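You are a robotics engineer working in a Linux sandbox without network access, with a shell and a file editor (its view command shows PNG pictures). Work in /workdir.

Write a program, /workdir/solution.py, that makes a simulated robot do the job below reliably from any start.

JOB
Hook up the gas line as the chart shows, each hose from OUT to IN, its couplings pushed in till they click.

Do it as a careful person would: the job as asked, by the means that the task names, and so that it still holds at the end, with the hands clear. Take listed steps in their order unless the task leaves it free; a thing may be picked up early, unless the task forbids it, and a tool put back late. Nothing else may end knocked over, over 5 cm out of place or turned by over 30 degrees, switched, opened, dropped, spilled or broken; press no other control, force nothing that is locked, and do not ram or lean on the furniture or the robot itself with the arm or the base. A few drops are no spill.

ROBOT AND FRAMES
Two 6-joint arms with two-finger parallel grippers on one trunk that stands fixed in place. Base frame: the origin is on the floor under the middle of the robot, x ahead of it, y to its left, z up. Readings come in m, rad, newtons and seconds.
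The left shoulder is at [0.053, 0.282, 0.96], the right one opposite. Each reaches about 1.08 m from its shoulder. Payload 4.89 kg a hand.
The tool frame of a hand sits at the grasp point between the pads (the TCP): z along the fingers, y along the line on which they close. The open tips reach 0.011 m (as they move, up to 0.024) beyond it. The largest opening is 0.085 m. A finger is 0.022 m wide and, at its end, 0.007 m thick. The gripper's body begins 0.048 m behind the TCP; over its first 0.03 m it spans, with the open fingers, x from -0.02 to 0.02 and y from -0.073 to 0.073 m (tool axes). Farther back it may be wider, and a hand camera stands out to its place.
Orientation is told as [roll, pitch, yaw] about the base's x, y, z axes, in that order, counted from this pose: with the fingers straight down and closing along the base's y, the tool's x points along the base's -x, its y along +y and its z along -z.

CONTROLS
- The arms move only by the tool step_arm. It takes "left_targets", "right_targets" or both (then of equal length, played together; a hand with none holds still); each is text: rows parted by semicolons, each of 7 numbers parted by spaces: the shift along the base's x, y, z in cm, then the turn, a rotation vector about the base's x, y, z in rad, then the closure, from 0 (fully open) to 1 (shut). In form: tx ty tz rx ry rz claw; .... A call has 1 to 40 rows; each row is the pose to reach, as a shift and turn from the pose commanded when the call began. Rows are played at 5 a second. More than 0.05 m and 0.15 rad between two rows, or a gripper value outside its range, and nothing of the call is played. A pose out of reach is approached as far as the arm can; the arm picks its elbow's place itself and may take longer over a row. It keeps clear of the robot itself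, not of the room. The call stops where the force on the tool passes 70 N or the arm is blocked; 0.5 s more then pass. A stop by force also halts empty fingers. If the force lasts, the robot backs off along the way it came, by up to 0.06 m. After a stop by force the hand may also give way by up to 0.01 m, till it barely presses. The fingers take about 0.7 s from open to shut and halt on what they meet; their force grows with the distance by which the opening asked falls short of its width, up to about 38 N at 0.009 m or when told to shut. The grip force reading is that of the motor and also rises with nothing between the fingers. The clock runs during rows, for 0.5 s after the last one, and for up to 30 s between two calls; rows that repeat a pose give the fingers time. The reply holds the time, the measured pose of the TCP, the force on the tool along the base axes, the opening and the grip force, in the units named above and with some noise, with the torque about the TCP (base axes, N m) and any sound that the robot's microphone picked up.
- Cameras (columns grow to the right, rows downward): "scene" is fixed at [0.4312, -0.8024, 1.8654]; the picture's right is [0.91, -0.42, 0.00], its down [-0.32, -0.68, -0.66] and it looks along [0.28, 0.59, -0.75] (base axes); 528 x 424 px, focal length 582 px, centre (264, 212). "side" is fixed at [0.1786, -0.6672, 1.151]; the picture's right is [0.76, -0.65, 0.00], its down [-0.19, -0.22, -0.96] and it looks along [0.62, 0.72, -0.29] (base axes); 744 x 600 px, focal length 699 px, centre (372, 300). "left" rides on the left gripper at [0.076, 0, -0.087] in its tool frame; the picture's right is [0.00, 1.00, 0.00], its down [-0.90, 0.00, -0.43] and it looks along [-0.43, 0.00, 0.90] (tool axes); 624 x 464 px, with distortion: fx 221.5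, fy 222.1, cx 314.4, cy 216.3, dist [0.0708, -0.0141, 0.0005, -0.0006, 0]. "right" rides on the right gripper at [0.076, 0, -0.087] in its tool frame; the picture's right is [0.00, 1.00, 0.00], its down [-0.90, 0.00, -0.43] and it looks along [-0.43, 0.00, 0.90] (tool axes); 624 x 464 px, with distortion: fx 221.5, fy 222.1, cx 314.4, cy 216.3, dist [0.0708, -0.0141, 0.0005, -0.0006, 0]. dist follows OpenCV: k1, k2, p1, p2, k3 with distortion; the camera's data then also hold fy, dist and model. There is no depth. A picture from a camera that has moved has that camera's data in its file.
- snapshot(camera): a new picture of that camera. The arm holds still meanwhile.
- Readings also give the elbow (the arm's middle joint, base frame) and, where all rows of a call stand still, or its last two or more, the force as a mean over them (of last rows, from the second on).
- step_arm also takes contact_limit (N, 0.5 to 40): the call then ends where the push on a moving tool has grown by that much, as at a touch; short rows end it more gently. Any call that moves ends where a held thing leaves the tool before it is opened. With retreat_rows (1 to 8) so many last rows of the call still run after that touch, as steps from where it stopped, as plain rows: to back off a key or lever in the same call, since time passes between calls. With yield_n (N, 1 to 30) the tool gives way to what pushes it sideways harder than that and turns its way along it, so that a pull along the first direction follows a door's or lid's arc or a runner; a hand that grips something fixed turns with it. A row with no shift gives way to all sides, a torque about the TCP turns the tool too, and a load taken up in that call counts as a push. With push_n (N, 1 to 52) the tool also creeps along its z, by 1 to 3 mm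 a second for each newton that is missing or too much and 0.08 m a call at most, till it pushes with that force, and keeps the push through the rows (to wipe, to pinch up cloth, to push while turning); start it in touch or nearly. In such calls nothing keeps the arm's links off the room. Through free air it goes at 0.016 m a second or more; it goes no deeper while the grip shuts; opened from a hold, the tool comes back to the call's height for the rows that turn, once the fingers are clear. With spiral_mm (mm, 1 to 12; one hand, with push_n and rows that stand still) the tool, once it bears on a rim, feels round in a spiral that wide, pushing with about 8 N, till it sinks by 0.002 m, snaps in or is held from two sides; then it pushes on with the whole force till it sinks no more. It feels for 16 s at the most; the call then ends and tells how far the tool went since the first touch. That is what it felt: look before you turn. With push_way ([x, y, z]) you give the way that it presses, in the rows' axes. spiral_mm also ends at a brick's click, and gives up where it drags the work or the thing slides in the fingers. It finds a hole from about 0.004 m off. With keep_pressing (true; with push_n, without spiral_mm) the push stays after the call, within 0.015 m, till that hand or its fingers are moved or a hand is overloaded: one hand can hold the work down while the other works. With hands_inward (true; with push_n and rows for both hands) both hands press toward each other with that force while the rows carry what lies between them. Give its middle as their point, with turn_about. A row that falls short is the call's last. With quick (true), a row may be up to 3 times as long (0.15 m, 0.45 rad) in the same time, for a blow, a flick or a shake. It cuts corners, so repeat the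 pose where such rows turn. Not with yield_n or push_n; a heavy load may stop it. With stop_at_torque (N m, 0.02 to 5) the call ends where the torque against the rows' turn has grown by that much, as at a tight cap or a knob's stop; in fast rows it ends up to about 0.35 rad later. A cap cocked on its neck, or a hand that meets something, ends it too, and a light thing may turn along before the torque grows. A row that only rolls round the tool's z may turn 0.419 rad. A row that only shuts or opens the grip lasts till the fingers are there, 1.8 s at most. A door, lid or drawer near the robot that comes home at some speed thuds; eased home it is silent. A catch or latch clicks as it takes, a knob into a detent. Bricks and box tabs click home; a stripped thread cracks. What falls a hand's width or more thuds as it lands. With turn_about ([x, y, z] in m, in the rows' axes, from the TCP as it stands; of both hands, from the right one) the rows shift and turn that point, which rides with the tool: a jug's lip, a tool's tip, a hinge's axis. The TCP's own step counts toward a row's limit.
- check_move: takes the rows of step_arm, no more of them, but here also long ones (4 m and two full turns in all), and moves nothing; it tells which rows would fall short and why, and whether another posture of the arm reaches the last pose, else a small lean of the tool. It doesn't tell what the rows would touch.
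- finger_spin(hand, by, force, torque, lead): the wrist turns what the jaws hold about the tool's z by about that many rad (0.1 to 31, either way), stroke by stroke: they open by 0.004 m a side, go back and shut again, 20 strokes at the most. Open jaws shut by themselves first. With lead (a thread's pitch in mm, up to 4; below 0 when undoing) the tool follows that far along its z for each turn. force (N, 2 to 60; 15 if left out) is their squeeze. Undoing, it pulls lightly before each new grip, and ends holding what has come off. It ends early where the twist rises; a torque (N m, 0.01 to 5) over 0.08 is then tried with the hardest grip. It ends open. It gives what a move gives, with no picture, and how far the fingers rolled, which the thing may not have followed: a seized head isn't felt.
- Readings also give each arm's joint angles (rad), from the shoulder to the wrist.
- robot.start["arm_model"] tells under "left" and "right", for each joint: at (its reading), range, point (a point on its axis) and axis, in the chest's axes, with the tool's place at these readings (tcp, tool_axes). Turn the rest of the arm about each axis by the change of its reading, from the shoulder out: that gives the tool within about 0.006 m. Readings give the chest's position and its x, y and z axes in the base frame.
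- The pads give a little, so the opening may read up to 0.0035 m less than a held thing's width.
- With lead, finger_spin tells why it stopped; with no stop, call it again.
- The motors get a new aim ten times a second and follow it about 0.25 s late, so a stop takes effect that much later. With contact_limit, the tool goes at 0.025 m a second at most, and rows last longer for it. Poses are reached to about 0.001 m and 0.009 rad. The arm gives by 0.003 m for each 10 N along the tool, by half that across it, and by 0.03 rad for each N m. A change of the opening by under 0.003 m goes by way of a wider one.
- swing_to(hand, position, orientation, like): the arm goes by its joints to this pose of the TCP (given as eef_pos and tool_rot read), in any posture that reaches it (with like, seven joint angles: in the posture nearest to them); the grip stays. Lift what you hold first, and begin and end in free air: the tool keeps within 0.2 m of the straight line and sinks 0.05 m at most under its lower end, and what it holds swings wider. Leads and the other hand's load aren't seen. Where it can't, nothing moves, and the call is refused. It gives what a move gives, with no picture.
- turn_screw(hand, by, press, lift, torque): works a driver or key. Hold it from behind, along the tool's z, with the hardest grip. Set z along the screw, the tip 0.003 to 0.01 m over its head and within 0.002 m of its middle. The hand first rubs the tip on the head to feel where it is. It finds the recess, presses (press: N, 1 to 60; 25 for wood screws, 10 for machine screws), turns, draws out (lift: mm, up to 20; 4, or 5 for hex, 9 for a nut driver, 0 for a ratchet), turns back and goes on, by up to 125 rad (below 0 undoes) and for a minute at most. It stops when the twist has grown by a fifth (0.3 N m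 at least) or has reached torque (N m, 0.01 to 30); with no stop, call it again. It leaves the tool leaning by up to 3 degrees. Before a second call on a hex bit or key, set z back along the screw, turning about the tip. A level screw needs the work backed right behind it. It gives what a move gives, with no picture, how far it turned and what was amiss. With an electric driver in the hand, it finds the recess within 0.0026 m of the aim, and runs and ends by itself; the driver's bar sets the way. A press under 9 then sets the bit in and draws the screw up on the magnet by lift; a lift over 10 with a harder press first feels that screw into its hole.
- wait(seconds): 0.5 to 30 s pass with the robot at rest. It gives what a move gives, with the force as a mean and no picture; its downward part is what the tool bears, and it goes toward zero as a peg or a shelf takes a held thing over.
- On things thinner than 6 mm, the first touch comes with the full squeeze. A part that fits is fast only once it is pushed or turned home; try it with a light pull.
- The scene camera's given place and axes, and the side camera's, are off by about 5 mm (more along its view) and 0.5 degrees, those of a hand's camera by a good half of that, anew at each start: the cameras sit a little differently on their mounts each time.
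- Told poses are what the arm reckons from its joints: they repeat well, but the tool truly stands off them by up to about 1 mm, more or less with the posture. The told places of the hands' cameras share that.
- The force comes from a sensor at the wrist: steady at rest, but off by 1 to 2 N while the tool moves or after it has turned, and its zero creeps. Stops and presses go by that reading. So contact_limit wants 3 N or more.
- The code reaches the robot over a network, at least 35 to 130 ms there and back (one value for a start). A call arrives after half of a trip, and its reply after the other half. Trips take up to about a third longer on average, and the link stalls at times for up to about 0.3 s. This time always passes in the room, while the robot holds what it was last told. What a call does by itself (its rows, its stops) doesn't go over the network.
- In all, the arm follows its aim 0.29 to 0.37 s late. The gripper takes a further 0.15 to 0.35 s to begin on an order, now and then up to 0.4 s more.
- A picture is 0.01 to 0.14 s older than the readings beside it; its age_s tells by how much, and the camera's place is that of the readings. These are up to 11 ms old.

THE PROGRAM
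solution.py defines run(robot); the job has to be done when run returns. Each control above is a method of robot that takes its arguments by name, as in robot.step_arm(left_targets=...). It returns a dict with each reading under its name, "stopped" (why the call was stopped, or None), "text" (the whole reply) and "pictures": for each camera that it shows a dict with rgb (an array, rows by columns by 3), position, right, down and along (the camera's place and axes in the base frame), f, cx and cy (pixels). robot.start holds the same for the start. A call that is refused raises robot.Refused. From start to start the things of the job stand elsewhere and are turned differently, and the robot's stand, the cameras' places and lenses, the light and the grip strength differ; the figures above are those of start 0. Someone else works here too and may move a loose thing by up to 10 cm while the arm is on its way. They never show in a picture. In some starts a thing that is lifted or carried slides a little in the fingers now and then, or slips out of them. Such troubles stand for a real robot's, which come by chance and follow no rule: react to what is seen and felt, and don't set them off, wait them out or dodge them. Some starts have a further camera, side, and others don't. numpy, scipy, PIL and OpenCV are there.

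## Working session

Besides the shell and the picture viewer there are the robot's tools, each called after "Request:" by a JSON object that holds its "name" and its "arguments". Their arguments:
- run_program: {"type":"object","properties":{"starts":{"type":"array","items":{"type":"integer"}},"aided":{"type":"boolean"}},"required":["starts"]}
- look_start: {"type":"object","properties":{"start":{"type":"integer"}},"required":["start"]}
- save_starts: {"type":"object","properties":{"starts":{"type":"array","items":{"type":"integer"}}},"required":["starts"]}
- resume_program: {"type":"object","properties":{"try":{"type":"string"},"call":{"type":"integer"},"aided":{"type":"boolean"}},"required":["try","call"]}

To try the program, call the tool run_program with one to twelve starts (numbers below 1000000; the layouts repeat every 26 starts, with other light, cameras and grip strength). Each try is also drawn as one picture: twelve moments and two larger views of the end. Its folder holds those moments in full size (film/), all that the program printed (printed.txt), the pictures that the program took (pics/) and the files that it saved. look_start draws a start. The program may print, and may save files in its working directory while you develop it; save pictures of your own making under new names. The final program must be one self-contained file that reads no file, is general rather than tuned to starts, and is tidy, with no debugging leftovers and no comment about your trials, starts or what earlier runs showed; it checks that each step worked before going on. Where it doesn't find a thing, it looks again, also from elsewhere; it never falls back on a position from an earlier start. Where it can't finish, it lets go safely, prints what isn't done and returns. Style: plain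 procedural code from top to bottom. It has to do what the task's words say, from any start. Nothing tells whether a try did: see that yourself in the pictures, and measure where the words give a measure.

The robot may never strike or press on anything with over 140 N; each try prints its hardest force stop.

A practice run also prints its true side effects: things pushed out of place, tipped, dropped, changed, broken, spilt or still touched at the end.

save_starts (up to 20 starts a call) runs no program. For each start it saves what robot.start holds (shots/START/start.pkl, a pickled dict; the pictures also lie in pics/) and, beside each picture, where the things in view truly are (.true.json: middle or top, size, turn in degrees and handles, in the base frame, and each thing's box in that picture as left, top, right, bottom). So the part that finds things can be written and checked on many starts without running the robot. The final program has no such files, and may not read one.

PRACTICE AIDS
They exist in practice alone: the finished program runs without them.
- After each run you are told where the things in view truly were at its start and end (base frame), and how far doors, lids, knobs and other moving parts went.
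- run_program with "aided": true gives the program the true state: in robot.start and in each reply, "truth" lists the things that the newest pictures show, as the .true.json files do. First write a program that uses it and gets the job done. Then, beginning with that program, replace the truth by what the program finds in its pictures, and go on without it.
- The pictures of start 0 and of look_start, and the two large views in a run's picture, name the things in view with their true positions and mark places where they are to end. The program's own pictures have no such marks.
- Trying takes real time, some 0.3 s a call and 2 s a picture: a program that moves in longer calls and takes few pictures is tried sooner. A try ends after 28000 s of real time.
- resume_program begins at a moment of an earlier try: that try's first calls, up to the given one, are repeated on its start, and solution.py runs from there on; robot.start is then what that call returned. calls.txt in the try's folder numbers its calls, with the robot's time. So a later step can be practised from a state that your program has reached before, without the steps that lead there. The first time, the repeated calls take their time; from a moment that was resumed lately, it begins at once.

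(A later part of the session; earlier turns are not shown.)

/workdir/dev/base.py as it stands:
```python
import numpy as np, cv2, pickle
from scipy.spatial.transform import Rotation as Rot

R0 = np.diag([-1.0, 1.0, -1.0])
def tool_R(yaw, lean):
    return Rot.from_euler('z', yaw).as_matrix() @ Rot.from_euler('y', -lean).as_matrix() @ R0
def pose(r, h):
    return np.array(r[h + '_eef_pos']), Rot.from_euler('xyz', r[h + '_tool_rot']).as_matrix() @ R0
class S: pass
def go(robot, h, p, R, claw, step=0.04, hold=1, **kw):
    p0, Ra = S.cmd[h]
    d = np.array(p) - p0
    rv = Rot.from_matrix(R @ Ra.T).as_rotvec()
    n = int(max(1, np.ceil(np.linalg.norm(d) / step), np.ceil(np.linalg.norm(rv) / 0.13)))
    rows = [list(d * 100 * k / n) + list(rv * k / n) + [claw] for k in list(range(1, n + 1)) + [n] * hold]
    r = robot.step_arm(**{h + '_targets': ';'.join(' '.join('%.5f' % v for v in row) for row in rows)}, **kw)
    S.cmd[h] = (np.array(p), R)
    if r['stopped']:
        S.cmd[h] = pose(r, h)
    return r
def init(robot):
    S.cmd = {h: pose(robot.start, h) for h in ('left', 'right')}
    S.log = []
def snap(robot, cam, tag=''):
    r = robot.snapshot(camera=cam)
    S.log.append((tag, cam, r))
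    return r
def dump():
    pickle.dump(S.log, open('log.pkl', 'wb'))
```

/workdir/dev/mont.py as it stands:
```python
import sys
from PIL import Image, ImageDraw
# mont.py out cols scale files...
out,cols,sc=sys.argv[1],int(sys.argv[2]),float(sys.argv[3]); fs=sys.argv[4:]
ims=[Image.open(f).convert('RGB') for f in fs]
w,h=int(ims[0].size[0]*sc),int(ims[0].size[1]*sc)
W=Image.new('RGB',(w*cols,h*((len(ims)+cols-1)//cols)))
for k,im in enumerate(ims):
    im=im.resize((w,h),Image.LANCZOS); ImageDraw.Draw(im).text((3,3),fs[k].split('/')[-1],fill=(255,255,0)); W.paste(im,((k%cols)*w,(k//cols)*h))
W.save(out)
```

```bash
cd /workdir; head -26 runs/005_start0/printed.txt | cut -c1-200; python3 dev/mont.py v/a.png 3 1 $(ls runs/005_start0/pics/*left.png | tail -4|head -3) $(ls runs/005_start0/pics/*side.png | tail -3)
```

```text
down 7.8 [0.8262, 0.3992, 0.7501] F [-0.3, -0.3, 0.8] w 0.0339 0.1 stopped in row 2 (left hand): the force on the tool changed by as much as was asked; the commanded pose now lies on the row's line, a
up 9.0 [0.8262, 0.3991, 0.7516] F [-0.2, 0.1, -0.2] w 0.0339 0.1 None []
shut 10.7 [0.8262, 0.3991, 0.7516] F [-0.5, -0.4, -0.2] w 0.0156 37.8 None []
lift 12.2 [0.8259, 0.3992, 0.8217] F [-0.3, -0.1, -0.8] w 0.0156 38.1 None []
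pre 16.2 [0.8218, 0.279, 0.7846] F [-0.7, 0.0, -0.4] w 0.0156 37.7 None []
in0 17.8 [0.8299, 0.2793, 0.7846] F [-0.4, -0.1, -0.6] w 0.0156 38.2 None []
in1 19.2 [0.8312, 0.2797, 0.7847] F [-0.7, 0.1, -0.5] w 0.0156 37.8 None []
in2 20.5 [0.8327, 0.2791, 0.7846] F [-0.8, 0.7, -0.6] w 0.0156 37.7 None []
in3 21.9 [0.8339, 0.2802, 0.7855] F [-1.6, 2.2, 1.4] w 0.0156 38.3 None []
in4 23.3 [0.8351, 0.28, 0.7855] F [-3.3, 2.6, 2.1] w 0.0156 37.9 None []
in5 24.7 [0.8361, 0.28, 0.7857] F [-4.9, 2.7, 2.0] w 0.0156 37.7 None []
in6 26.0 [0.8378, 0.2802, 0.7857] F [-3.5, 2.8, 1.9] w 0.0156 37.8 None []
in7 27.4 [0.8387, 0.2803, 0.7857] F [-5.7, 3.3, 2.5] w 0.0156 37.8 None []
in8 28.7 [0.8395, 0.2804, 0.7858] F [-8.4, 2.6, 3.4] w 0.0156 37.5 None []
in9 30.1 [0.8406, 0.2803, 0.7858] F [-11.3, 3.6, 3.9] w 0.0156 37.7 None []
in10 31.5 [0.8412, 0.2802, 0.7859] F [-12.8, 3.9, 4.3] w 0.0156 37.9 None []
in11 32.8 [0.8439, 0.2803, 0.7858] F [-9.6, 3.8, 3.1] w 0.0156 38.0 None ['heard: snap']
in12 34.2 [0.8452, 0.2799, 0.7859] F [-10.8, 4.2, 3.8] w 0.0156 37.5 None []
in13 35.5 [0.8453, 0.2799, 0.786] F [-14.6, 3.9, 4.9] w 0.0156 37.6 None []
in14 36.9 [0.8453, 0.28, 0.786] F [-18.9, 3.4, 5.6] w 0.0156 37.5 None []
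in15 38.3 [0.8454, 0.2799, 0.7861] F [-24.2, 5.4, 6.3] w 0.0156 38.2 None []
in16 39.6 [0.8455, 0.2799, 0.7861] F [-29.0, 4.7, 7.2] w 0.0156 37.6 None []
in17 41.0 [0.8457, 0.2799, 0.7861] F [-33.4, 3.8, 7.4] w 0.0156 38.1 None []
in18 42.4 [0.8459, 0.2802, 0.7858] F [-37.9, 5.4, 7.8] w 0.0156 37.9 None []
out1 43.8 [0.8459, 0.2802, 0.7857] F [-33.3, 3.6, 7.1] w 0.0156 38.1 None []
out2 45.2 [0.8458, 0.2802, 0.7856] F [-28.8, 4.3, 6.6] w 0.0156 37.7 None []
```

View /workdir/v/a.png

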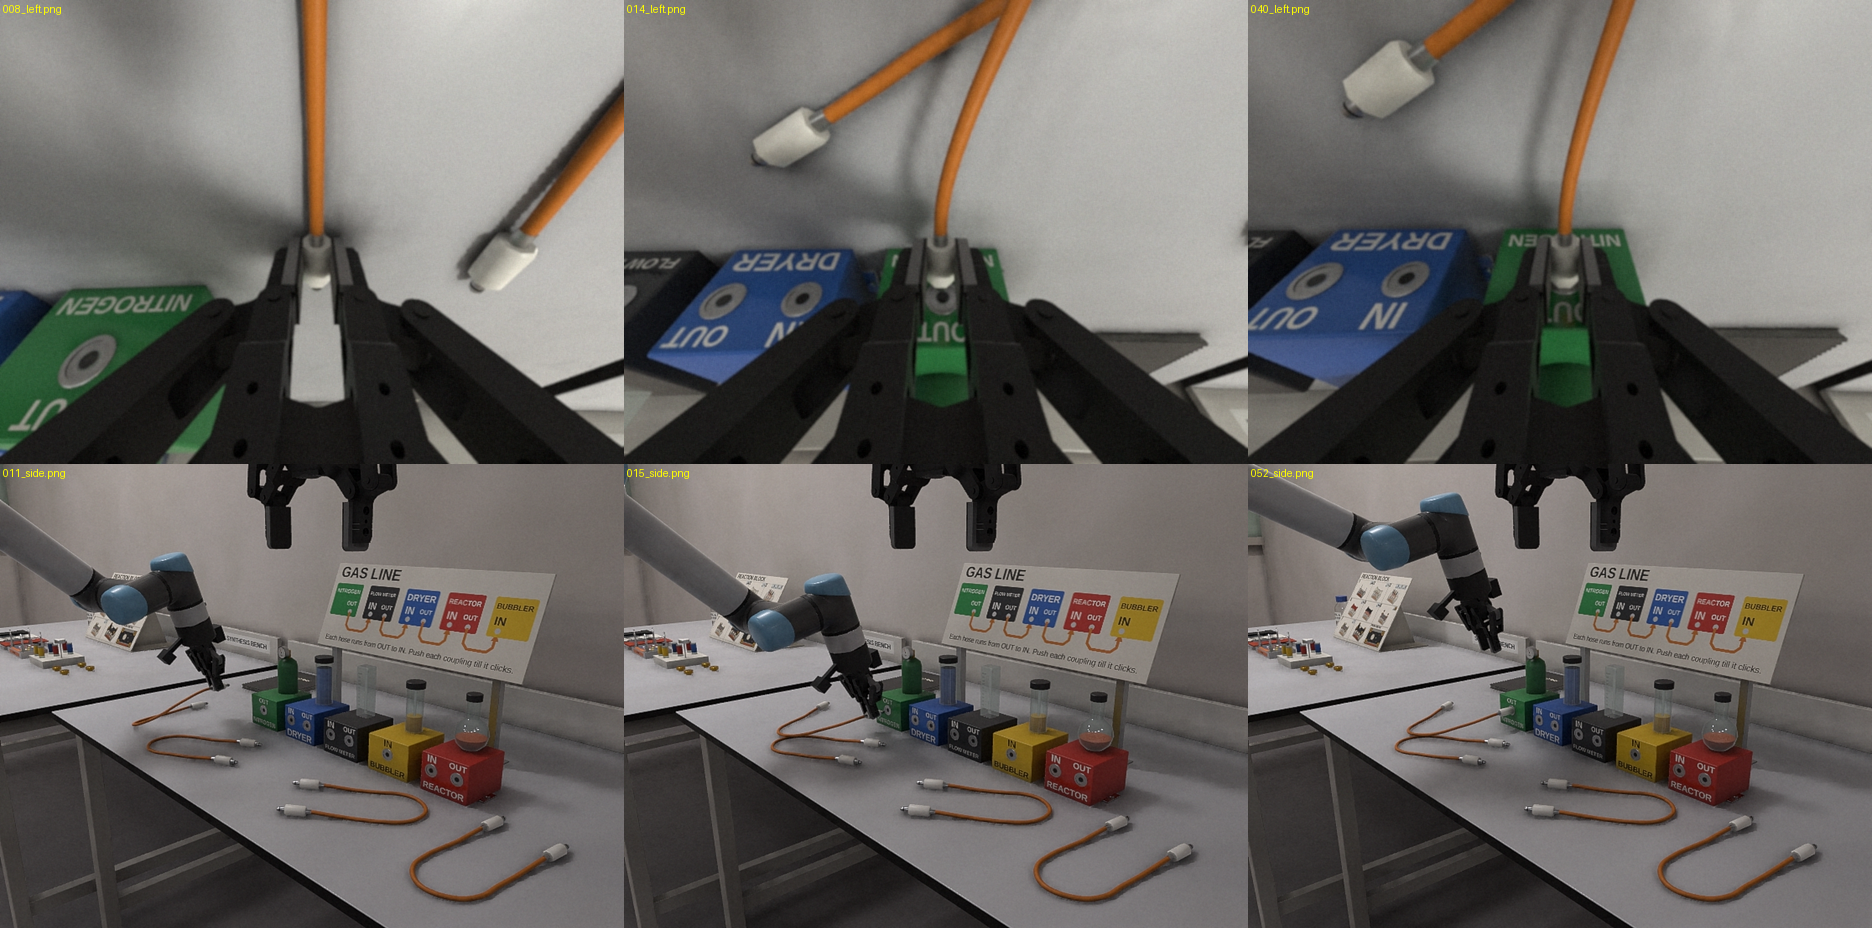

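```bash
cd /workdir; cat > dev/e3.py <<'EOF'
np.set_printoptions(precision=4, suppress=True)
def show(tag, r, h='left'):
    extra = [l for l in r['text'].split('\n') if l.startswith(('heard'))]
    print(tag, r['time'], r[h + '_eef_pos'], 'F', r[h + '_wrist_force'], 'w', r[h + '_width'], (r['stopped'] or '')[:70], extra)
L = 0.3
g = 0.0235 + (0.011 * np.sin(L) - 0.007) / np.cos(L)
HOME = {'left': (0.55, 0.35, 1.1), 'right': (0.55, -0.35, 1.1)}
def find(robot, near):
    r = robot.snapshot(camera='scene')
    cs = [t for t in r['truth'] if t['name'] == 'hose coupling']
    print([(t['centre'], t['yaw'] + 90, t['tilt']) for t in cs])
    t = cs[near]
    return np.array(t['centre']), np.radians((t['yaw'] + 90 + 180) % 360 - 180)
def pick(robot, h, c, yaw):
    d = np.array([np.cos(yaw), np.sin(yaw), 0])
    R = tool_R(yaw, L)
    p = np.array(c) - 0.006 * d - g * R[:, 2]
    go(robot, h, p + [0, 0, 0.15], R, 0.6)
    go(robot, h, p, R, 0.6)
    show('shut', go(robot, h, p, R, 1), h)
    return p, R
def plug(robot, h, k, port):
    c, yaw = find(robot, k)
    p, R = pick(robot, h, c, yaw)
    go(robot, h, p + [0, 0, 0.08], R, 1)
    R = tool_R(0, L)
    q = np.array(port) - [0.032, 0, 0] - g * R[:, 2]
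    go(robot, h, q + [-0.04, 0, 0.05], R, 1, step=0.02)
    show('pre', go(robot, h, q - [0.01, 0, 0], R, 1, step=0.02), h)
    show('in', go(robot, h, q + [0.025, 0, 0], R, 1, step=0.003, contact_limit=22), h)
    p = pose(S.last, h)[0]
    show('pull', go(robot, h, p - [0.003, 0, 0], R, 1, hold=3), h)
    go(robot, h, p, R, 0.68, hold=3)
    go(robot, h, p + [-0.02, 0, 0.12], R, 0.68)
    go(robot, h, (0.68, HOME[h][1] / 3, 0.98), tool_R(0, 0), 0)
    snap(robot, h, 'after')
    go(robot, h, HOME[h], tool_R(0, 0), 0)
P = [(0.8697, 0.2795, 0.766), (0.8700, 0.1889, 0.766), (0.8701, 0.1406, 0.7661), (0.8698, 0.0731, 0.7661), (0.8691, 0.0255, 0.7667), (0.8691, -0.0658, 0.7667), (0.8682, -0.156, 0.7672), (0.8681, -0.2039, 0.7672)]
def run(robot):
    init(robot)
    for h in HOME: go(robot, h, HOME[h], tool_R(0, 0), 0)
    plug(robot, 'left', 3, P[4])
    plug(robot, 'left', 2, P[1])
    plug(robot, 'left', 6, P[2])
    plug(robot, 'right', 7, P[6])
    plug(robot, 'left', 0, P[0])
    plug(robot, 'left', 1, P[3])
    plug(robot, 'right', 5, P[7])
    plug(robot, 'right', 4, P[5])
    dump()
EOF
sed -i 's/    S.cmd\[h\] = (np.array(p), R)/    S.cmd[h] = (np.array(p), R); S.last = r/' dev/base.py
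cat dev/base.py dev/e3.py > solution.py
```

```text
(no output)
```

Request:
{"name": "run_program", "arguments": {"starts": [0], "aided": true}}

```text
start 0: the program ran to its end; ended at 209 s after 114 calls; force stops 2, the hardest at 70 N; side effects: none; picture: runs/006_start0/film.png
truly, at the start (base frame, m): amber hose middle [0.723, 0.448, 0.729]; hose coupling middle [0.839, 0.495, 0.733], turned -91.0 degrees; hose coupling middle [0.838, 0.399, 0.733], turned -91.0 degrees; amber hose middle [0.683, 0.286, 0.729]; hose coupling middle [0.779, 0.205, 0.733], turned -153.0 degrees; hose coupling middle [0.694, 0.161, 0.733], turned -153.0 degrees; amber hose middle [0.724, -0.323, 0.729]; hose coupling middle [0.844, -0.286, 0.733], turned -95.0 degrees; hose coupling middle [0.835, -0.381, 0.733], turned -95.0 degrees; amber hose middle [0.768, -0.136, 0.729]; hose coupling middle [0.661, -0.072, 0.733], turned 36.0 degrees; hose coupling middle [0.738, -0.015, 0.733], turned 36.0 degrees
truly, at the end (base frame, m): amber hose middle [0.723, 0.301, 0.731]; hose coupling middle [0.838, 0.261, 0.733], turned 97.0 degrees; hose coupling middle [0.837, 0.365, 0.733], turned 98.0 degrees; amber hose middle [0.824, -0.095, 0.762]; hose coupling middle [0.737, -0.057, 0.735], turned 40.0 degrees; hose coupling middle [0.855, 0.025, 0.767], turned -87.0 degrees; amber hose middle [0.767, -0.114, 0.752]; hose coupling middle [0.857, -0.065, 0.767], turned -90.0 degrees; hose coupling middle [0.857, -0.204, 0.767], turned -91.0 degrees; amber hose middle [0.768, 0.0, 0.751]; hose coupling middle [0.857, 0.141, 0.767], turned -90.0 degrees; hose coupling middle [0.85, -0.154, 0.767], turned -95.0 degrees
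733], -1.0, 90), ([0.838, 0.399, 0.733], -1.0, 90), ([0.729, -0.065, 0.736], 123.0, 72), ([0.855, 0.024, 0.767], 4.0, 90), ([0.844, -0.286, 0.733], -5.0, 90), ([0.835, -0.381, 0.733], -5.0, 90), ([0.857, 0.141, 0.767], 0.0, 91), ([0.85, -0.154, 0.767], -4.0, 91)]
shut 110.9 [0.8273, 0.4956, 0.7514] F [0.4, 0.4, 2.2] w 0.0156  []
pre 117.0 [0.8223, 0.2787, 0.7831] F [-0.3, -0.6, 0.2] w 0.0156  []
in 119.2 [0.8328, 0.2793, 0.7836] F [-2.5, 0.5, -0.9] w 0.0156 stopped in row 8 (left hand): the force on the tool changed by as much []
pull 120.8 [0.8307, 0.279, 0.7834] F [0.0, 0.1, -0.7] w 0.0156  []
[([0.838, 0.261, 0.733], 187.0, 90), ([0.837, 0.367, 0.733], 190.0, 90), ([0.729, -0.065, 0.736], 123.0, 72), ([0.855, 0.024, 0.767], 4.0, 90), ([0.844, -0.286, 0.733], -5.0, 90), ([0.835, -0.381, 0.733], -5.0, 90), ([0.857, 0.141, 0.767], 0.0, 91), ([0.85, -0.154, 0.767], -4.0, 91)]
shut 137.3 [0.8501, 0.3694, 0.7649] F [-6.2, 0.6, 0.4] w 0.0249 stopped in row 2 (left hand): the force on the tool passed its limit a []
pre 145.9 [0.8226, 0.0734, 0.7852] F [-0.1, 0.2, -0.1] w 0.0  []
in 149.3 [0.8532, 0.0732, 0.7858] F [-14.7, 2.7, 2.7] w 0.0  []
pull 150.8 [0.8506, 0.0732, 0.7866] F [0.5, -0.2, -0.3] w 0.0  []
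[([0.838, 0.261, 0.733], 187.0, 90), ([0.837, 0.365, 0.733], 188.0, 90), ([0.729, -0.065, 0.736], 123.0, 72), ([0.855, 0.024, 0.767], 4.0, 90), ([0.844, -0.286, 0.733], -5.0, 90), ([0.835, -0.381, 0.733], -5.0, 90), ([0.857, 0.141, 0.767], 0.0, 91), ([0.85, -0.154, 0.767], -4.0, 91)]
shut 165.2 [0.8243, -0.38, 0.7512] F [0.2, 0.3, 0.1] w 0.0156  []
pre 170.8 [0.8216, -0.2044, 0.7852] F [-0.5, 0.6, -0.2] w 0.0156  []
in 174.0 [0.8465, -0.2035, 0.7857] F [-2.1, 0.0, 1.6] w 0.0156 stopped in row 13 (right hand): the force on the tool changed by as mu ['heard: snap']
pull 175.5 [0.8464, -0.2036, 0.7856] F [7.4, 0.5, -1.2] w 0.0156  []
[([0.838, 0.261, 0.733], 187.0, 90), ([0.837, 0.365, 0.733], 188.0, 90), ([0.729, -0.065, 0.736], 123.0, 72), ([0.855, 0.025, 0.767], 4.0, 90), ([0.814, -0.248, 0.733], -60.0, 90), ([0.857, -0.204, 0.767], 0.0, 90), ([0.857, 0.141, 0.767], 0.0, 91), ([0.85, -0.154, 0.767], -4.0, 91)]
shut 190.3 [0.8079, -0.2377, 0.7515] F [0.0, -0.8, 5.2] w 0.0156  []
pre 196.0 [0.8213, -0.066, 0.7852] F [-0.2, -0.6, 0.3] w 0.0156  []
in 199.1 [0.845, -0.0648, 0.7861] F [-3.9, 0.0, 1.8] w 0.0156 stopped in row 12 (right hand): the force on the tool changed by as mu ['heard: snap']
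pull 200.6 [0.8447, -0.0645, 0.7852] F [7.6, 4.2, -0.6] w 0.0156  []
```

```bash
cd /workdir; d=$(ls -d runs/* | tail -1); cat $d/printed.txt | cut -c1-330; python3 dev/mont.py v/a.png 3 1 $(ls $d/pics/*{left,right}.png | sort | tail -n +3)
```

```text
[([0.839, 0.495, 0.733], -1.0, 90), ([0.838, 0.399, 0.733], -1.0, 90), ([0.779, 0.205, 0.733], -63.0, 90), ([0.694, 0.161, 0.733], -63.0, 90), ([0.844, -0.286, 0.733], -5.0, 90), ([0.835, -0.381, 0.733], -5.0, 90), ([0.661, -0.072, 0.733], 126.0, 90), ([0.738, -0.015, 0.733], 126.0, 90)]
shut 10.0 [0.6886, 0.1716, 0.7521] F [-3.0, -1.3, 0.0] w 0.0156  []
pre 15.6 [0.821, 0.025, 0.7855] F [-0.8, 0.5, -0.4] w 0.0156  []
in 18.8 [0.846, 0.0263, 0.7861] F [-2.0, 0.4, 2.4] w 0.0156 stopped in row 13 (left hand): the force on the tool changed by as muc ['heard: snap']
pull 20.3 [0.8457, 0.0264, 0.7857] F [6.8, -1.2, -0.6] w 0.0156  []
[([0.839, 0.495, 0.733], -1.0, 90), ([0.838, 0.399, 0.733], -1.0, 90), ([0.795, 0.201, 0.733], 31.0, 90), ([0.857, 0.026, 0.767], 0.0, 91), ([0.844, -0.286, 0.733], -5.0, 90), ([0.835, -0.381, 0.733], -5.0, 90), ([0.661, -0.072, 0.733], 126.0, 90), ([0.738, -0.015, 0.733], 126.0, 90)]
shut 34.7 [0.7857, 0.1945, 0.7516] F [1.6, 0.7, 0.3] w 0.0156  []
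pre 39.6 [0.8226, 0.189, 0.7841] F [-0.1, -0.4, -0.1] w 0.0156  []
in 41.8 [0.8326, 0.1885, 0.7836] F [-2.0, 0.2, -0.7] w 0.0156 stopped in row 8 (left hand): the force on the tool changed by as much []
pull 43.4 [0.8304, 0.1885, 0.7846] F [0.1, 0.2, -0.6] w 0.0156  []
[([0.839, 0.495, 0.733], -1.0, 90), ([0.838, 0.399, 0.733], -1.0, 90), ([0.842, 0.193, 0.733], 24.0, 90), ([0.857, 0.026, 0.767], 0.0, 91), ([0.844, -0.286, 0.733], -5.0, 90), ([0.835, -0.381, 0.733], -5.0, 90), ([0.661, -0.072, 0.733], 126.0, 90), ([0.738, -0.015, 0.733], 126.0, 90)]
shut 59.5 [0.6693, -0.0811, 0.7522] F [5.8, 2.4, 0.3] w 0.0156  []
pre 66.8 [0.8233, 0.141, 0.785] F [0.1, 0.7, 0.2] w 0.0156  []
in 69.7 [0.8445, 0.1409, 0.7865] F [-1.0, 0.5, 0.7] w 0.0156 stopped in row 11 (left hand): the force on the tool changed by as muc ['heard: snap']
pull 71.3 [0.8444, 0.1415, 0.786] F [6.6, -0.2, 0.7] w 0.0156  []
[([0.839, 0.495, 0.733], -1.0, 90), ([0.838, 0.399, 0.733], -1.0, 90), ([0.842, 0.193, 0.733], 24.0, 90), ([0.857, 0.026, 0.767], 0.0, 91), ([0.844, -0.286, 0.733], -5.0, 90), ([0.835, -0.381, 0.733], -5.0, 90), ([0.857, 0.141, 0.767], 0.0, 91), ([0.805, 0.031, 0.733], -2.0, 90)]
shut 86.2 [0.793, 0.0315, 0.7513] F [-0.1, -0.4, 0.2] w 0.0156  []
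pre 92.1 [0.8197, -0.1559, 0.786] F [-0.9, 1.4, -0.5] w 0.0156  []
in 94.8 [0.8381, -0.1556, 0.7859] F [-3.3, 1.2, -0.3] w 0.0156 stopped in row 11 (right hand): the force on the tool changed by as mu []
pull 96.3 [0.8373, -0.1555, 0.7856] F [1.1, 2.6, -1.9] w 0.0156  []
[([0.839, 0.495, 0.733], -1.0, 90), ([0.838, 0.399, 0.733], -1.0, 90), ([0.729, -0.065, 0.736], 123.0, 72), ([0.855, 0.024, 0.767], 4.0, 90), ([0.844, -0.286, 0.733], -5.0, 90), ([0.835, -0.381, 0.733], -5.0, 90), ([0.857, 0.141, 0.767], 0.0, 91), ([0.85, -0.154, 0.767], -4.0, 91)]
shut 110.9 [0.8273, 0.4956, 0.7514] F [0.4, 0.4, 2.2] w 0.0156  []
pre 117.0 [0.8223, 0.2787, 0.7831] F [-0.3, -0.6, 0.2] w 0.0156  []
in 119.2 [0.8328, 0.2793, 0.7836] F [-2.5, 0.5, -0.9] w 0.0156 stopped in row 8 (left hand): the force on the tool changed by as much []
pull 120.8 [0.8307, 0.279, 0.7834] F [0.0, 0.1, -0.7] w 0.0156  []
[([0.838, 0.261, 0.733], 187.0, 90), ([0.837, 0.367, 0.733], 190.0, 90), ([0.729, -0.065, 0.736], 123.0, 72), ([0.855, 0.024, 0.767], 4.0, 90), ([0.844, -0.286, 0.733], -5.0, 90), ([0.835, -0.381, 0.733], -5.0, 90), ([0.857, 0.141, 0.767], 0.0, 91), ([0.85, -0.154, 0.767], -4.0, 91)]
shut 137.3 [0.8501, 0.3694, 0.7649] F [-6.2, 0.6, 0.4] w 0.0249 stopped in row 2 (left hand): the force on the tool passed its limit a []
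pre 145.9 [0.8226, 0.0734, 0.7852] F [-0.1, 0.2, -0.1] w 0.0  []
in 149.3 [0.8532, 0.0732, 0.7858] F [-14.7, 2.7, 2.7] w 0.0  []
pull 150.8 [0.8506, 0.0732, 0.7866] F [0.5, -0.2, -0.3] w 0.0  []
[([0.838, 0.261, 0.733], 187.0, 90), ([0.837, 0.365, 0.733], 188.0, 90), ([0.729, -0.065, 0.736], 123.0, 72), ([0.855, 0.024, 0.767], 4.0, 90), ([0.844, -0.286, 0.733], -5.0, 90), ([0.835, -0.381, 0.733], -5.0, 90), ([0.857, 0.141, 0.767], 0.0, 91), ([0.85, -0.154, 0.767], -4.0, 91)]
shut 165.2 [0.8243, -0.38, 0.7512] F [0.2, 0.3, 0.1] w 0.0156  []
pre 170.8 [0.8216, -0.2044, 0.7852] F [-0.5, 0.6, -0.2] w 0.0156  []
in 174.0 [0.8465, -0.2035, 0.7857] F [-2.1, 0.0, 1.6] w 0.0156 stopped in row 13 (right hand): the force on the tool changed by as mu ['heard: snap']
pull 175.5 [0.8464, -0.2036, 0.7856] F [7.4, 0.5, -1.2] w 0.0156  []
[([0.838, 0.261, 0.733], 187.0, 90), ([0.837, 0.365, 0.733], 188.0, 90), ([0.729, -0.065, 0.736], 123.0, 72), ([0.855, 0.025, 0.767], 4.0, 90), ([0.814, -0.248, 0.733], -60.0, 90), ([0.857, -0.204, 0.767], 0.0, 90), ([0.857, 0.141, 0.767], 0.0, 91), ([0.85, -0.154, 0.767], -4.0, 91)]
shut 190.3 [0.8079, -0.2377, 0.7515] F [0.0, -0.8, 5.2] w 0.0156  []
pre 196.0 [0.8213, -0.066, 0.7852] F [-0.2, -0.6, 0.3] w 0.0156  []
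in 199.1 [0.845, -0.0648, 0.7861] F [-3.9, 0.0, 1.8] w 0.0156 stopped in row 12 (right hand): the force on the tool changed by as mu ['heard: snap']
pull 200.6 [0.8447, -0.0645, 0.7852] F [7.6, 4.2, -0.6] w 0.0156  []
```

View /workdir/v/a.png

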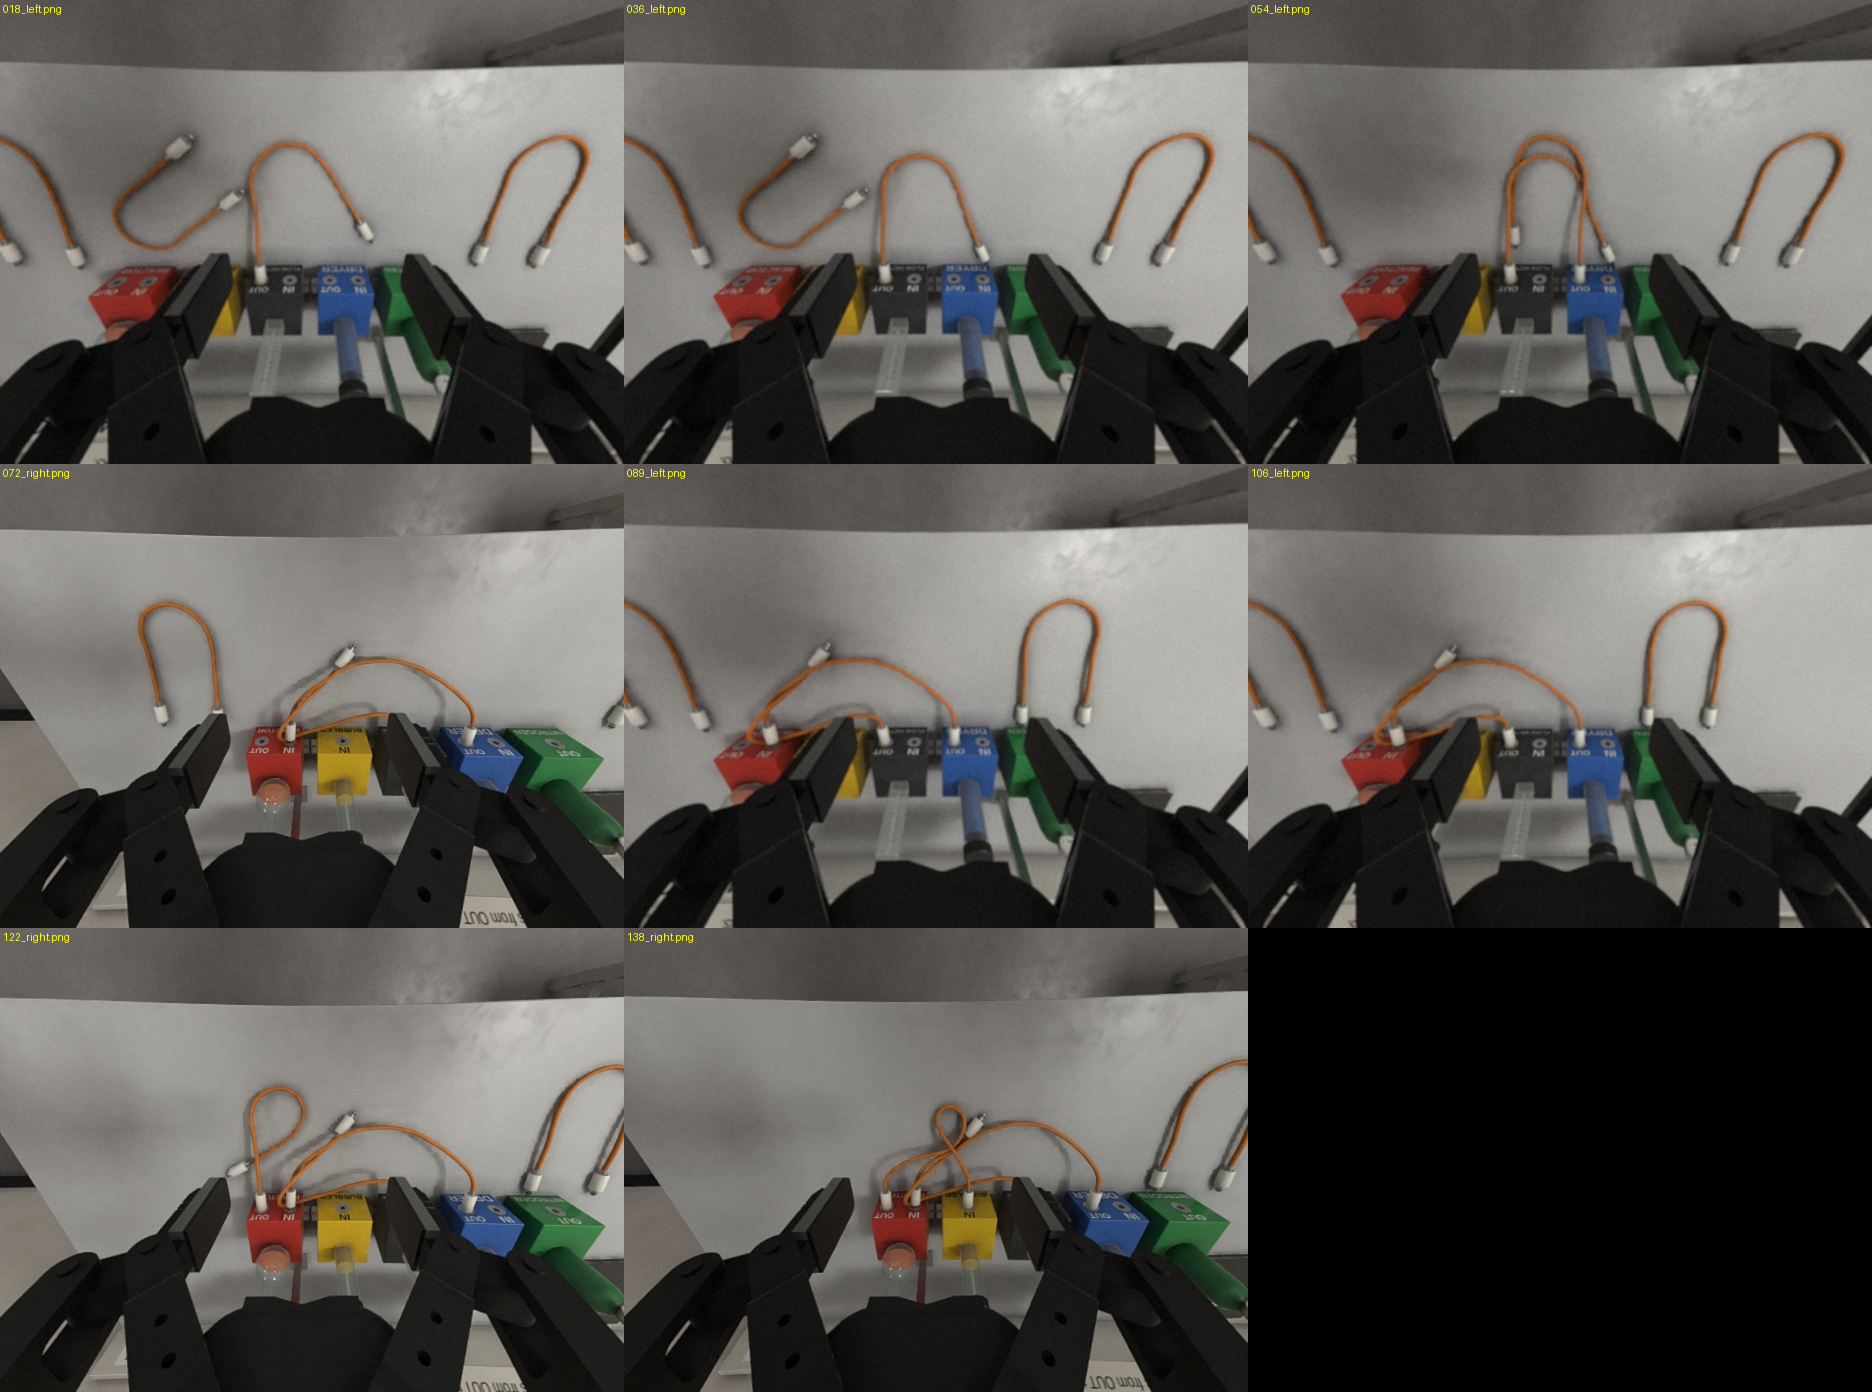

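```bash
cd /workdir; grep -n "" runs/005_start0/calls.txt | sed -n 8,14p; grep -m1 "stopped in row" runs/005_start0/printed.txt | cut -c60-600; cat > dev/e4.py <<'EOF'
np.set_printoptions(precision=4, suppress=True)
def show(tag, r, h='left'):
    extra = [l for l in r['text'].split('\n') if not l.startswith(('left_', 'right_', 'chest', 'time', 'left joints', 'right joints'))]
    print(tag, r['time'], r[h + '_eef_pos'], 'F', r[h + '_wrist_force'], 'w', r[h + '_width'], extra)
def mv(robot, p, R, claw=1, **kw):
    S.cmd['left'] = pose(S.last, 'left')
    return go(robot, 'left', p, R, claw, **kw)
def run(robot):
    init(robot); S.last = robot.start
    L = 0.3
    g = 0.0235 + (0.011 * np.sin(L) - 0.007) / np.cos(L)
    R = tool_R(0, L)
    port = np.array((0.8697, 0.2802, 0.7668))
    q = port - [0.032, 0, 0] - g * R[:, 2]
    for dy, dz, tilt, push in [(0, -2.5, 0, 22), (4, 2, 0, 22), (-5, -3, 0, 22), (0, 0, 0.12, 22), (2, 0, -0.2, 22)]:
        Rt = tool_R(0, L + tilt)
        nose = np.array([0.032, 0, 0]) + g * R[:, 2]
        qq = port - Rt @ R.T @ nose + [-0.003, dy / 1000, dz / 1000]
        mv(robot, qq - [0.005, 0, 0], Rt)
        show('at %s %s %s' % (dy, dz, tilt), mv(robot, qq, Rt))
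        r = robot.step_arm(left_targets='0 0 0 0 0 0 1; 0 0 0 0 0 0 1', push_n=push, push_way=[1, 0, 0], spiral_mm=7)
        S.last = r
        show('spiral', r)
        p = pose(r, 'left')[0]
        r = mv(robot, p - [0.03, 0, 0], Rt, step=0.003, contact_limit=38)
        show('pull', r)
        if r['stopped']:
            r = mv(robot, p - [0.03, 0, 0], Rt, step=0.003, contact_limit=30)
            show('pull2', r)
            if r['stopped']: break
    snap(robot, 'left')
    dump()
EOF
cat dev/base.py dev/e4.py > solution.py
```

```text
8:8 12.2 s step_arm
9:9 12.3 s snapshot
10:10 14.7 s step_arm
11:11 16.2 s step_arm
12:12 16.3 s snapshot
13:13 16.4 s snapshot
14:14 17.8 s step_arm
339 0.1 stopped in row 2 (left hand): the force on the tool changed by as much as was asked; the commanded pose now lies on the row's line, as far along as the tool got ["stopped in row 2 (left hand): the force on the tool changed by as much as was asked; the commanded pose now lies on the row's line, as far along as the tool got"]
```

Request:
{"name": "resume_program", "arguments": {"try": "005_start0", "call": 11}}

```text
start 0: the program ran to its end; ended at 83 s after 21 calls; force stops 0; side effects: gas hose0 b is still touched; picture: runs/007_start0/film.png
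truly, at the start (base frame, m): amber hose middle [0.723, 0.448, 0.729]; hose coupling middle [0.839, 0.495, 0.733], turned -91.0 degrees; hose coupling middle [0.838, 0.399, 0.733], turned -91.0 degrees; amber hose middle [0.683, 0.286, 0.729]; hose coupling middle [0.779, 0.205, 0.733], turned -153.0 degrees; hose coupling middle [0.694, 0.161, 0.733], turned -153.0 degrees; amber hose middle [0.724, -0.323, 0.729]; hose coupling middle [0.844, -0.286, 0.733], turned -95.0 degrees; hose coupling middle [0.835, -0.381, 0.733], turned -95.0 degrees; amber hose middle [0.768, -0.136, 0.729]; hose coupling middle [0.661, -0.072, 0.733], turned 36.0 degrees; hose coupling middle [0.738, -0.015, 0.733], turned 36.0 degrees
truly, at the end (base frame, m): amber hose middle [0.728, 0.371, 0.745]; hose coupling middle [0.838, 0.493, 0.733], turned -56.0 degrees; hose coupling middle [0.825, 0.281, 0.775], turned -90.0 degrees; amber hose middle [0.683, 0.286, 0.729]; hose coupling middle [0.779, 0.205, 0.733], turned -153.0 degrees; hose coupling middle [0.694, 0.161, 0.733], turned -153.0 degrees; amber hose middle [0.724, -0.323, 0.729]; hose coupling middle [0.844, -0.286, 0.733], turned -95.0 degrees; hose coupling middle [0.835, -0.381, 0.733], turned -95.0 degrees; amber hose middle [0.768, -0.136, 0.729]; hose coupling middle [0.661, -0.072, 0.733], turned 36.0 degrees; hose coupling middle [0.738, -0.015, 0.733], turned 36.0 degrees; notebook middle [1.13, 0.52, 0.731], turned -86.0 degrees
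at 0 -2.5 0 18.6 [0.8293, 0.28, 0.7827] F [-0.4, 0.1, -0.3] w 0.0156 []
spiral 25.4 [0.8457, 0.2801, 0.7872] F [-2.6, 0.1, -0.4] w 0.0156 ['the left tool went since the first touch: [0.0133, 0.0, 0.0043]', 'heard: snap', 'stopped in row 2 (left hand): it sank and bears again, or is held from two sides; the commanded pose is now the measured one']
pull 28.5 [0.8158, 0.2802, 0.7867] F [0.4, 0.3, 0.5] w 0.0156 ['heard: pop']
at 4 2 0 30.8 [0.8296, 0.2832, 0.7876] F [0.0, 0.3, 0.1] w 0.0156 []
spiral 36.5 [0.8458, 0.281, 0.7873] F [-1.5, -0.2, 0.4] w 0.0156 ['the left tool went since the first touch: [0.0136, -0.0024, 0.0]', 'heard: snap', 'stopped in row 2 (left hand): it sank and bears again, or is held from two sides; the commanded pose is now the measured one']
pull 39.9 [0.8163, 0.281, 0.7871] F [0.6, 0.1, -0.3] w 0.0156 ['heard: pop']
at -5 -3 0 42.2 [0.8286, 0.2751, 0.7825] F [0.7, -0.1, 0.0] w 0.0156 []
spiral 55.7 [0.8459, 0.2798, 0.7875] F [-2.0, 0.5, 0.9] w 0.0156 ['the left tool went since the first touch: [0.0136, 0.0051, 0.0049]', 'heard: snap', 'stopped in row 2 (left hand): it sank and bears again, or is held from two sides; the commanded pose is now the measured one']
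pull 58.8 [0.8165, 0.2797, 0.7869] F [0.2, -0.2, -0.2] w 0.0156 ['heard: pop']
at 0 0 0.12 61.1 [0.8274, 0.2803, 0.7815] F [-0.5, 0.4, -0.2] w 0.0156 []
spiral 66.6 [0.8449, 0.2802, 0.7856] F [-1.7, -0.1, 0.2] w 0.0156 ['the left tool went since the first touch: [0.0109, -0.0002, 0.0043]', 'heard: snap', 'stopped in row 2 (left hand): it sank and bears again, or is held from two sides; the commanded pose is now the measured one']
pull 70.0 [0.8153, 0.2804, 0.785] F [0.3, -0.2, 0.5] w 0.0156 ['heard: pop']
at 2 0 -0.2 72.7 [0.8335, 0.2811, 0.7927] F [0.1, -0.1, 0.1] w 0.0156 []
spiral 79.9 [0.8467, 0.281, 0.7961] F [-2.4, -1.1, 0.0] w 0.0156 ['the left tool went since the first touch: [0.0069, 0.0004, 0.0031]', 'stopped in row 2 (left hand): it sank and bears again, or is held from two sides; the commanded pose is now the measured one']
pull 83.0 [0.8171, 0.2809, 0.7959] F [0.2, 0.4, 0.3] w 0.0156 []
```

```bash
cd /workdir; cat >> dev/base.py <<'EOF'
def go2(robot, goals, step=0.048):
    parts = {}
    n = 1
    for h, (p, R, claw) in goals.items():
        p0, Ra = pose(S.last, h)
        d = np.array(p) - p0; rv = Rot.from_matrix(R @ Ra.T).as_rotvec()
        n = int(max(n, np.ceil(np.linalg.norm(d) / step), np.ceil(np.linalg.norm(rv) / 0.145)))
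        parts[h] = d, rv, claw
    a = {h + '_targets': ';'.join(' '.join('%.5f' % v for v in list(d * 100 * k / n) + list(rv * k / n) + [claw]) for k in list(range(1, n + 1)) + [n]) for h, (d, rv, claw) in parts.items()}
    S.last = robot.step_arm(**a)
    if S.last['stopped']: print(S.last['stopped'])
    return S.last
def snap2(robot, tag):
    for h in ('left', 'right'):
        r = robot.snapshot(camera=h)
        S.log.append((tag, h, r, S.last))
EOF
cat > dev/e5.py <<'EOF'
def run(robot):
    init(robot); S.last = robot.start
    go2(robot, {'left': ((0.63, 0.17, 1.03), tool_R(0, 1.08), 0), 'right': ((0.63, -0.15, 1.03), tool_R(0, 1.08), 0)})
    snap2(robot, 'front')
    go2(robot, {'left': ((0.76, 0.25, 0.86), tool_R(-0.4, 0.6), 0), 'right': ((0.76, -0.17, 0.86), tool_R(0.4, 0.6), 0)})
    snap2(robot, 'in')
    go2(robot, {'left': ((0.78, 0.20, 0.85), tool_R(0.45, 0.35), 0), 'right': ((0.78, -0.13, 0.85), tool_R(-0.45, 0.35), 0)})
    snap2(robot, 'out')
    go2(robot, {'left': ((0.76, 0.24, 0.96), tool_R(0, 0.05), 0), 'right': ((0.76, -0.16, 0.96), tool_R(0, 0.05), 0)})
    snap2(robot, 'top')
    dump()
EOF
cat dev/base.py dev/e5.py > solution.py
```

```text
(no output)
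```

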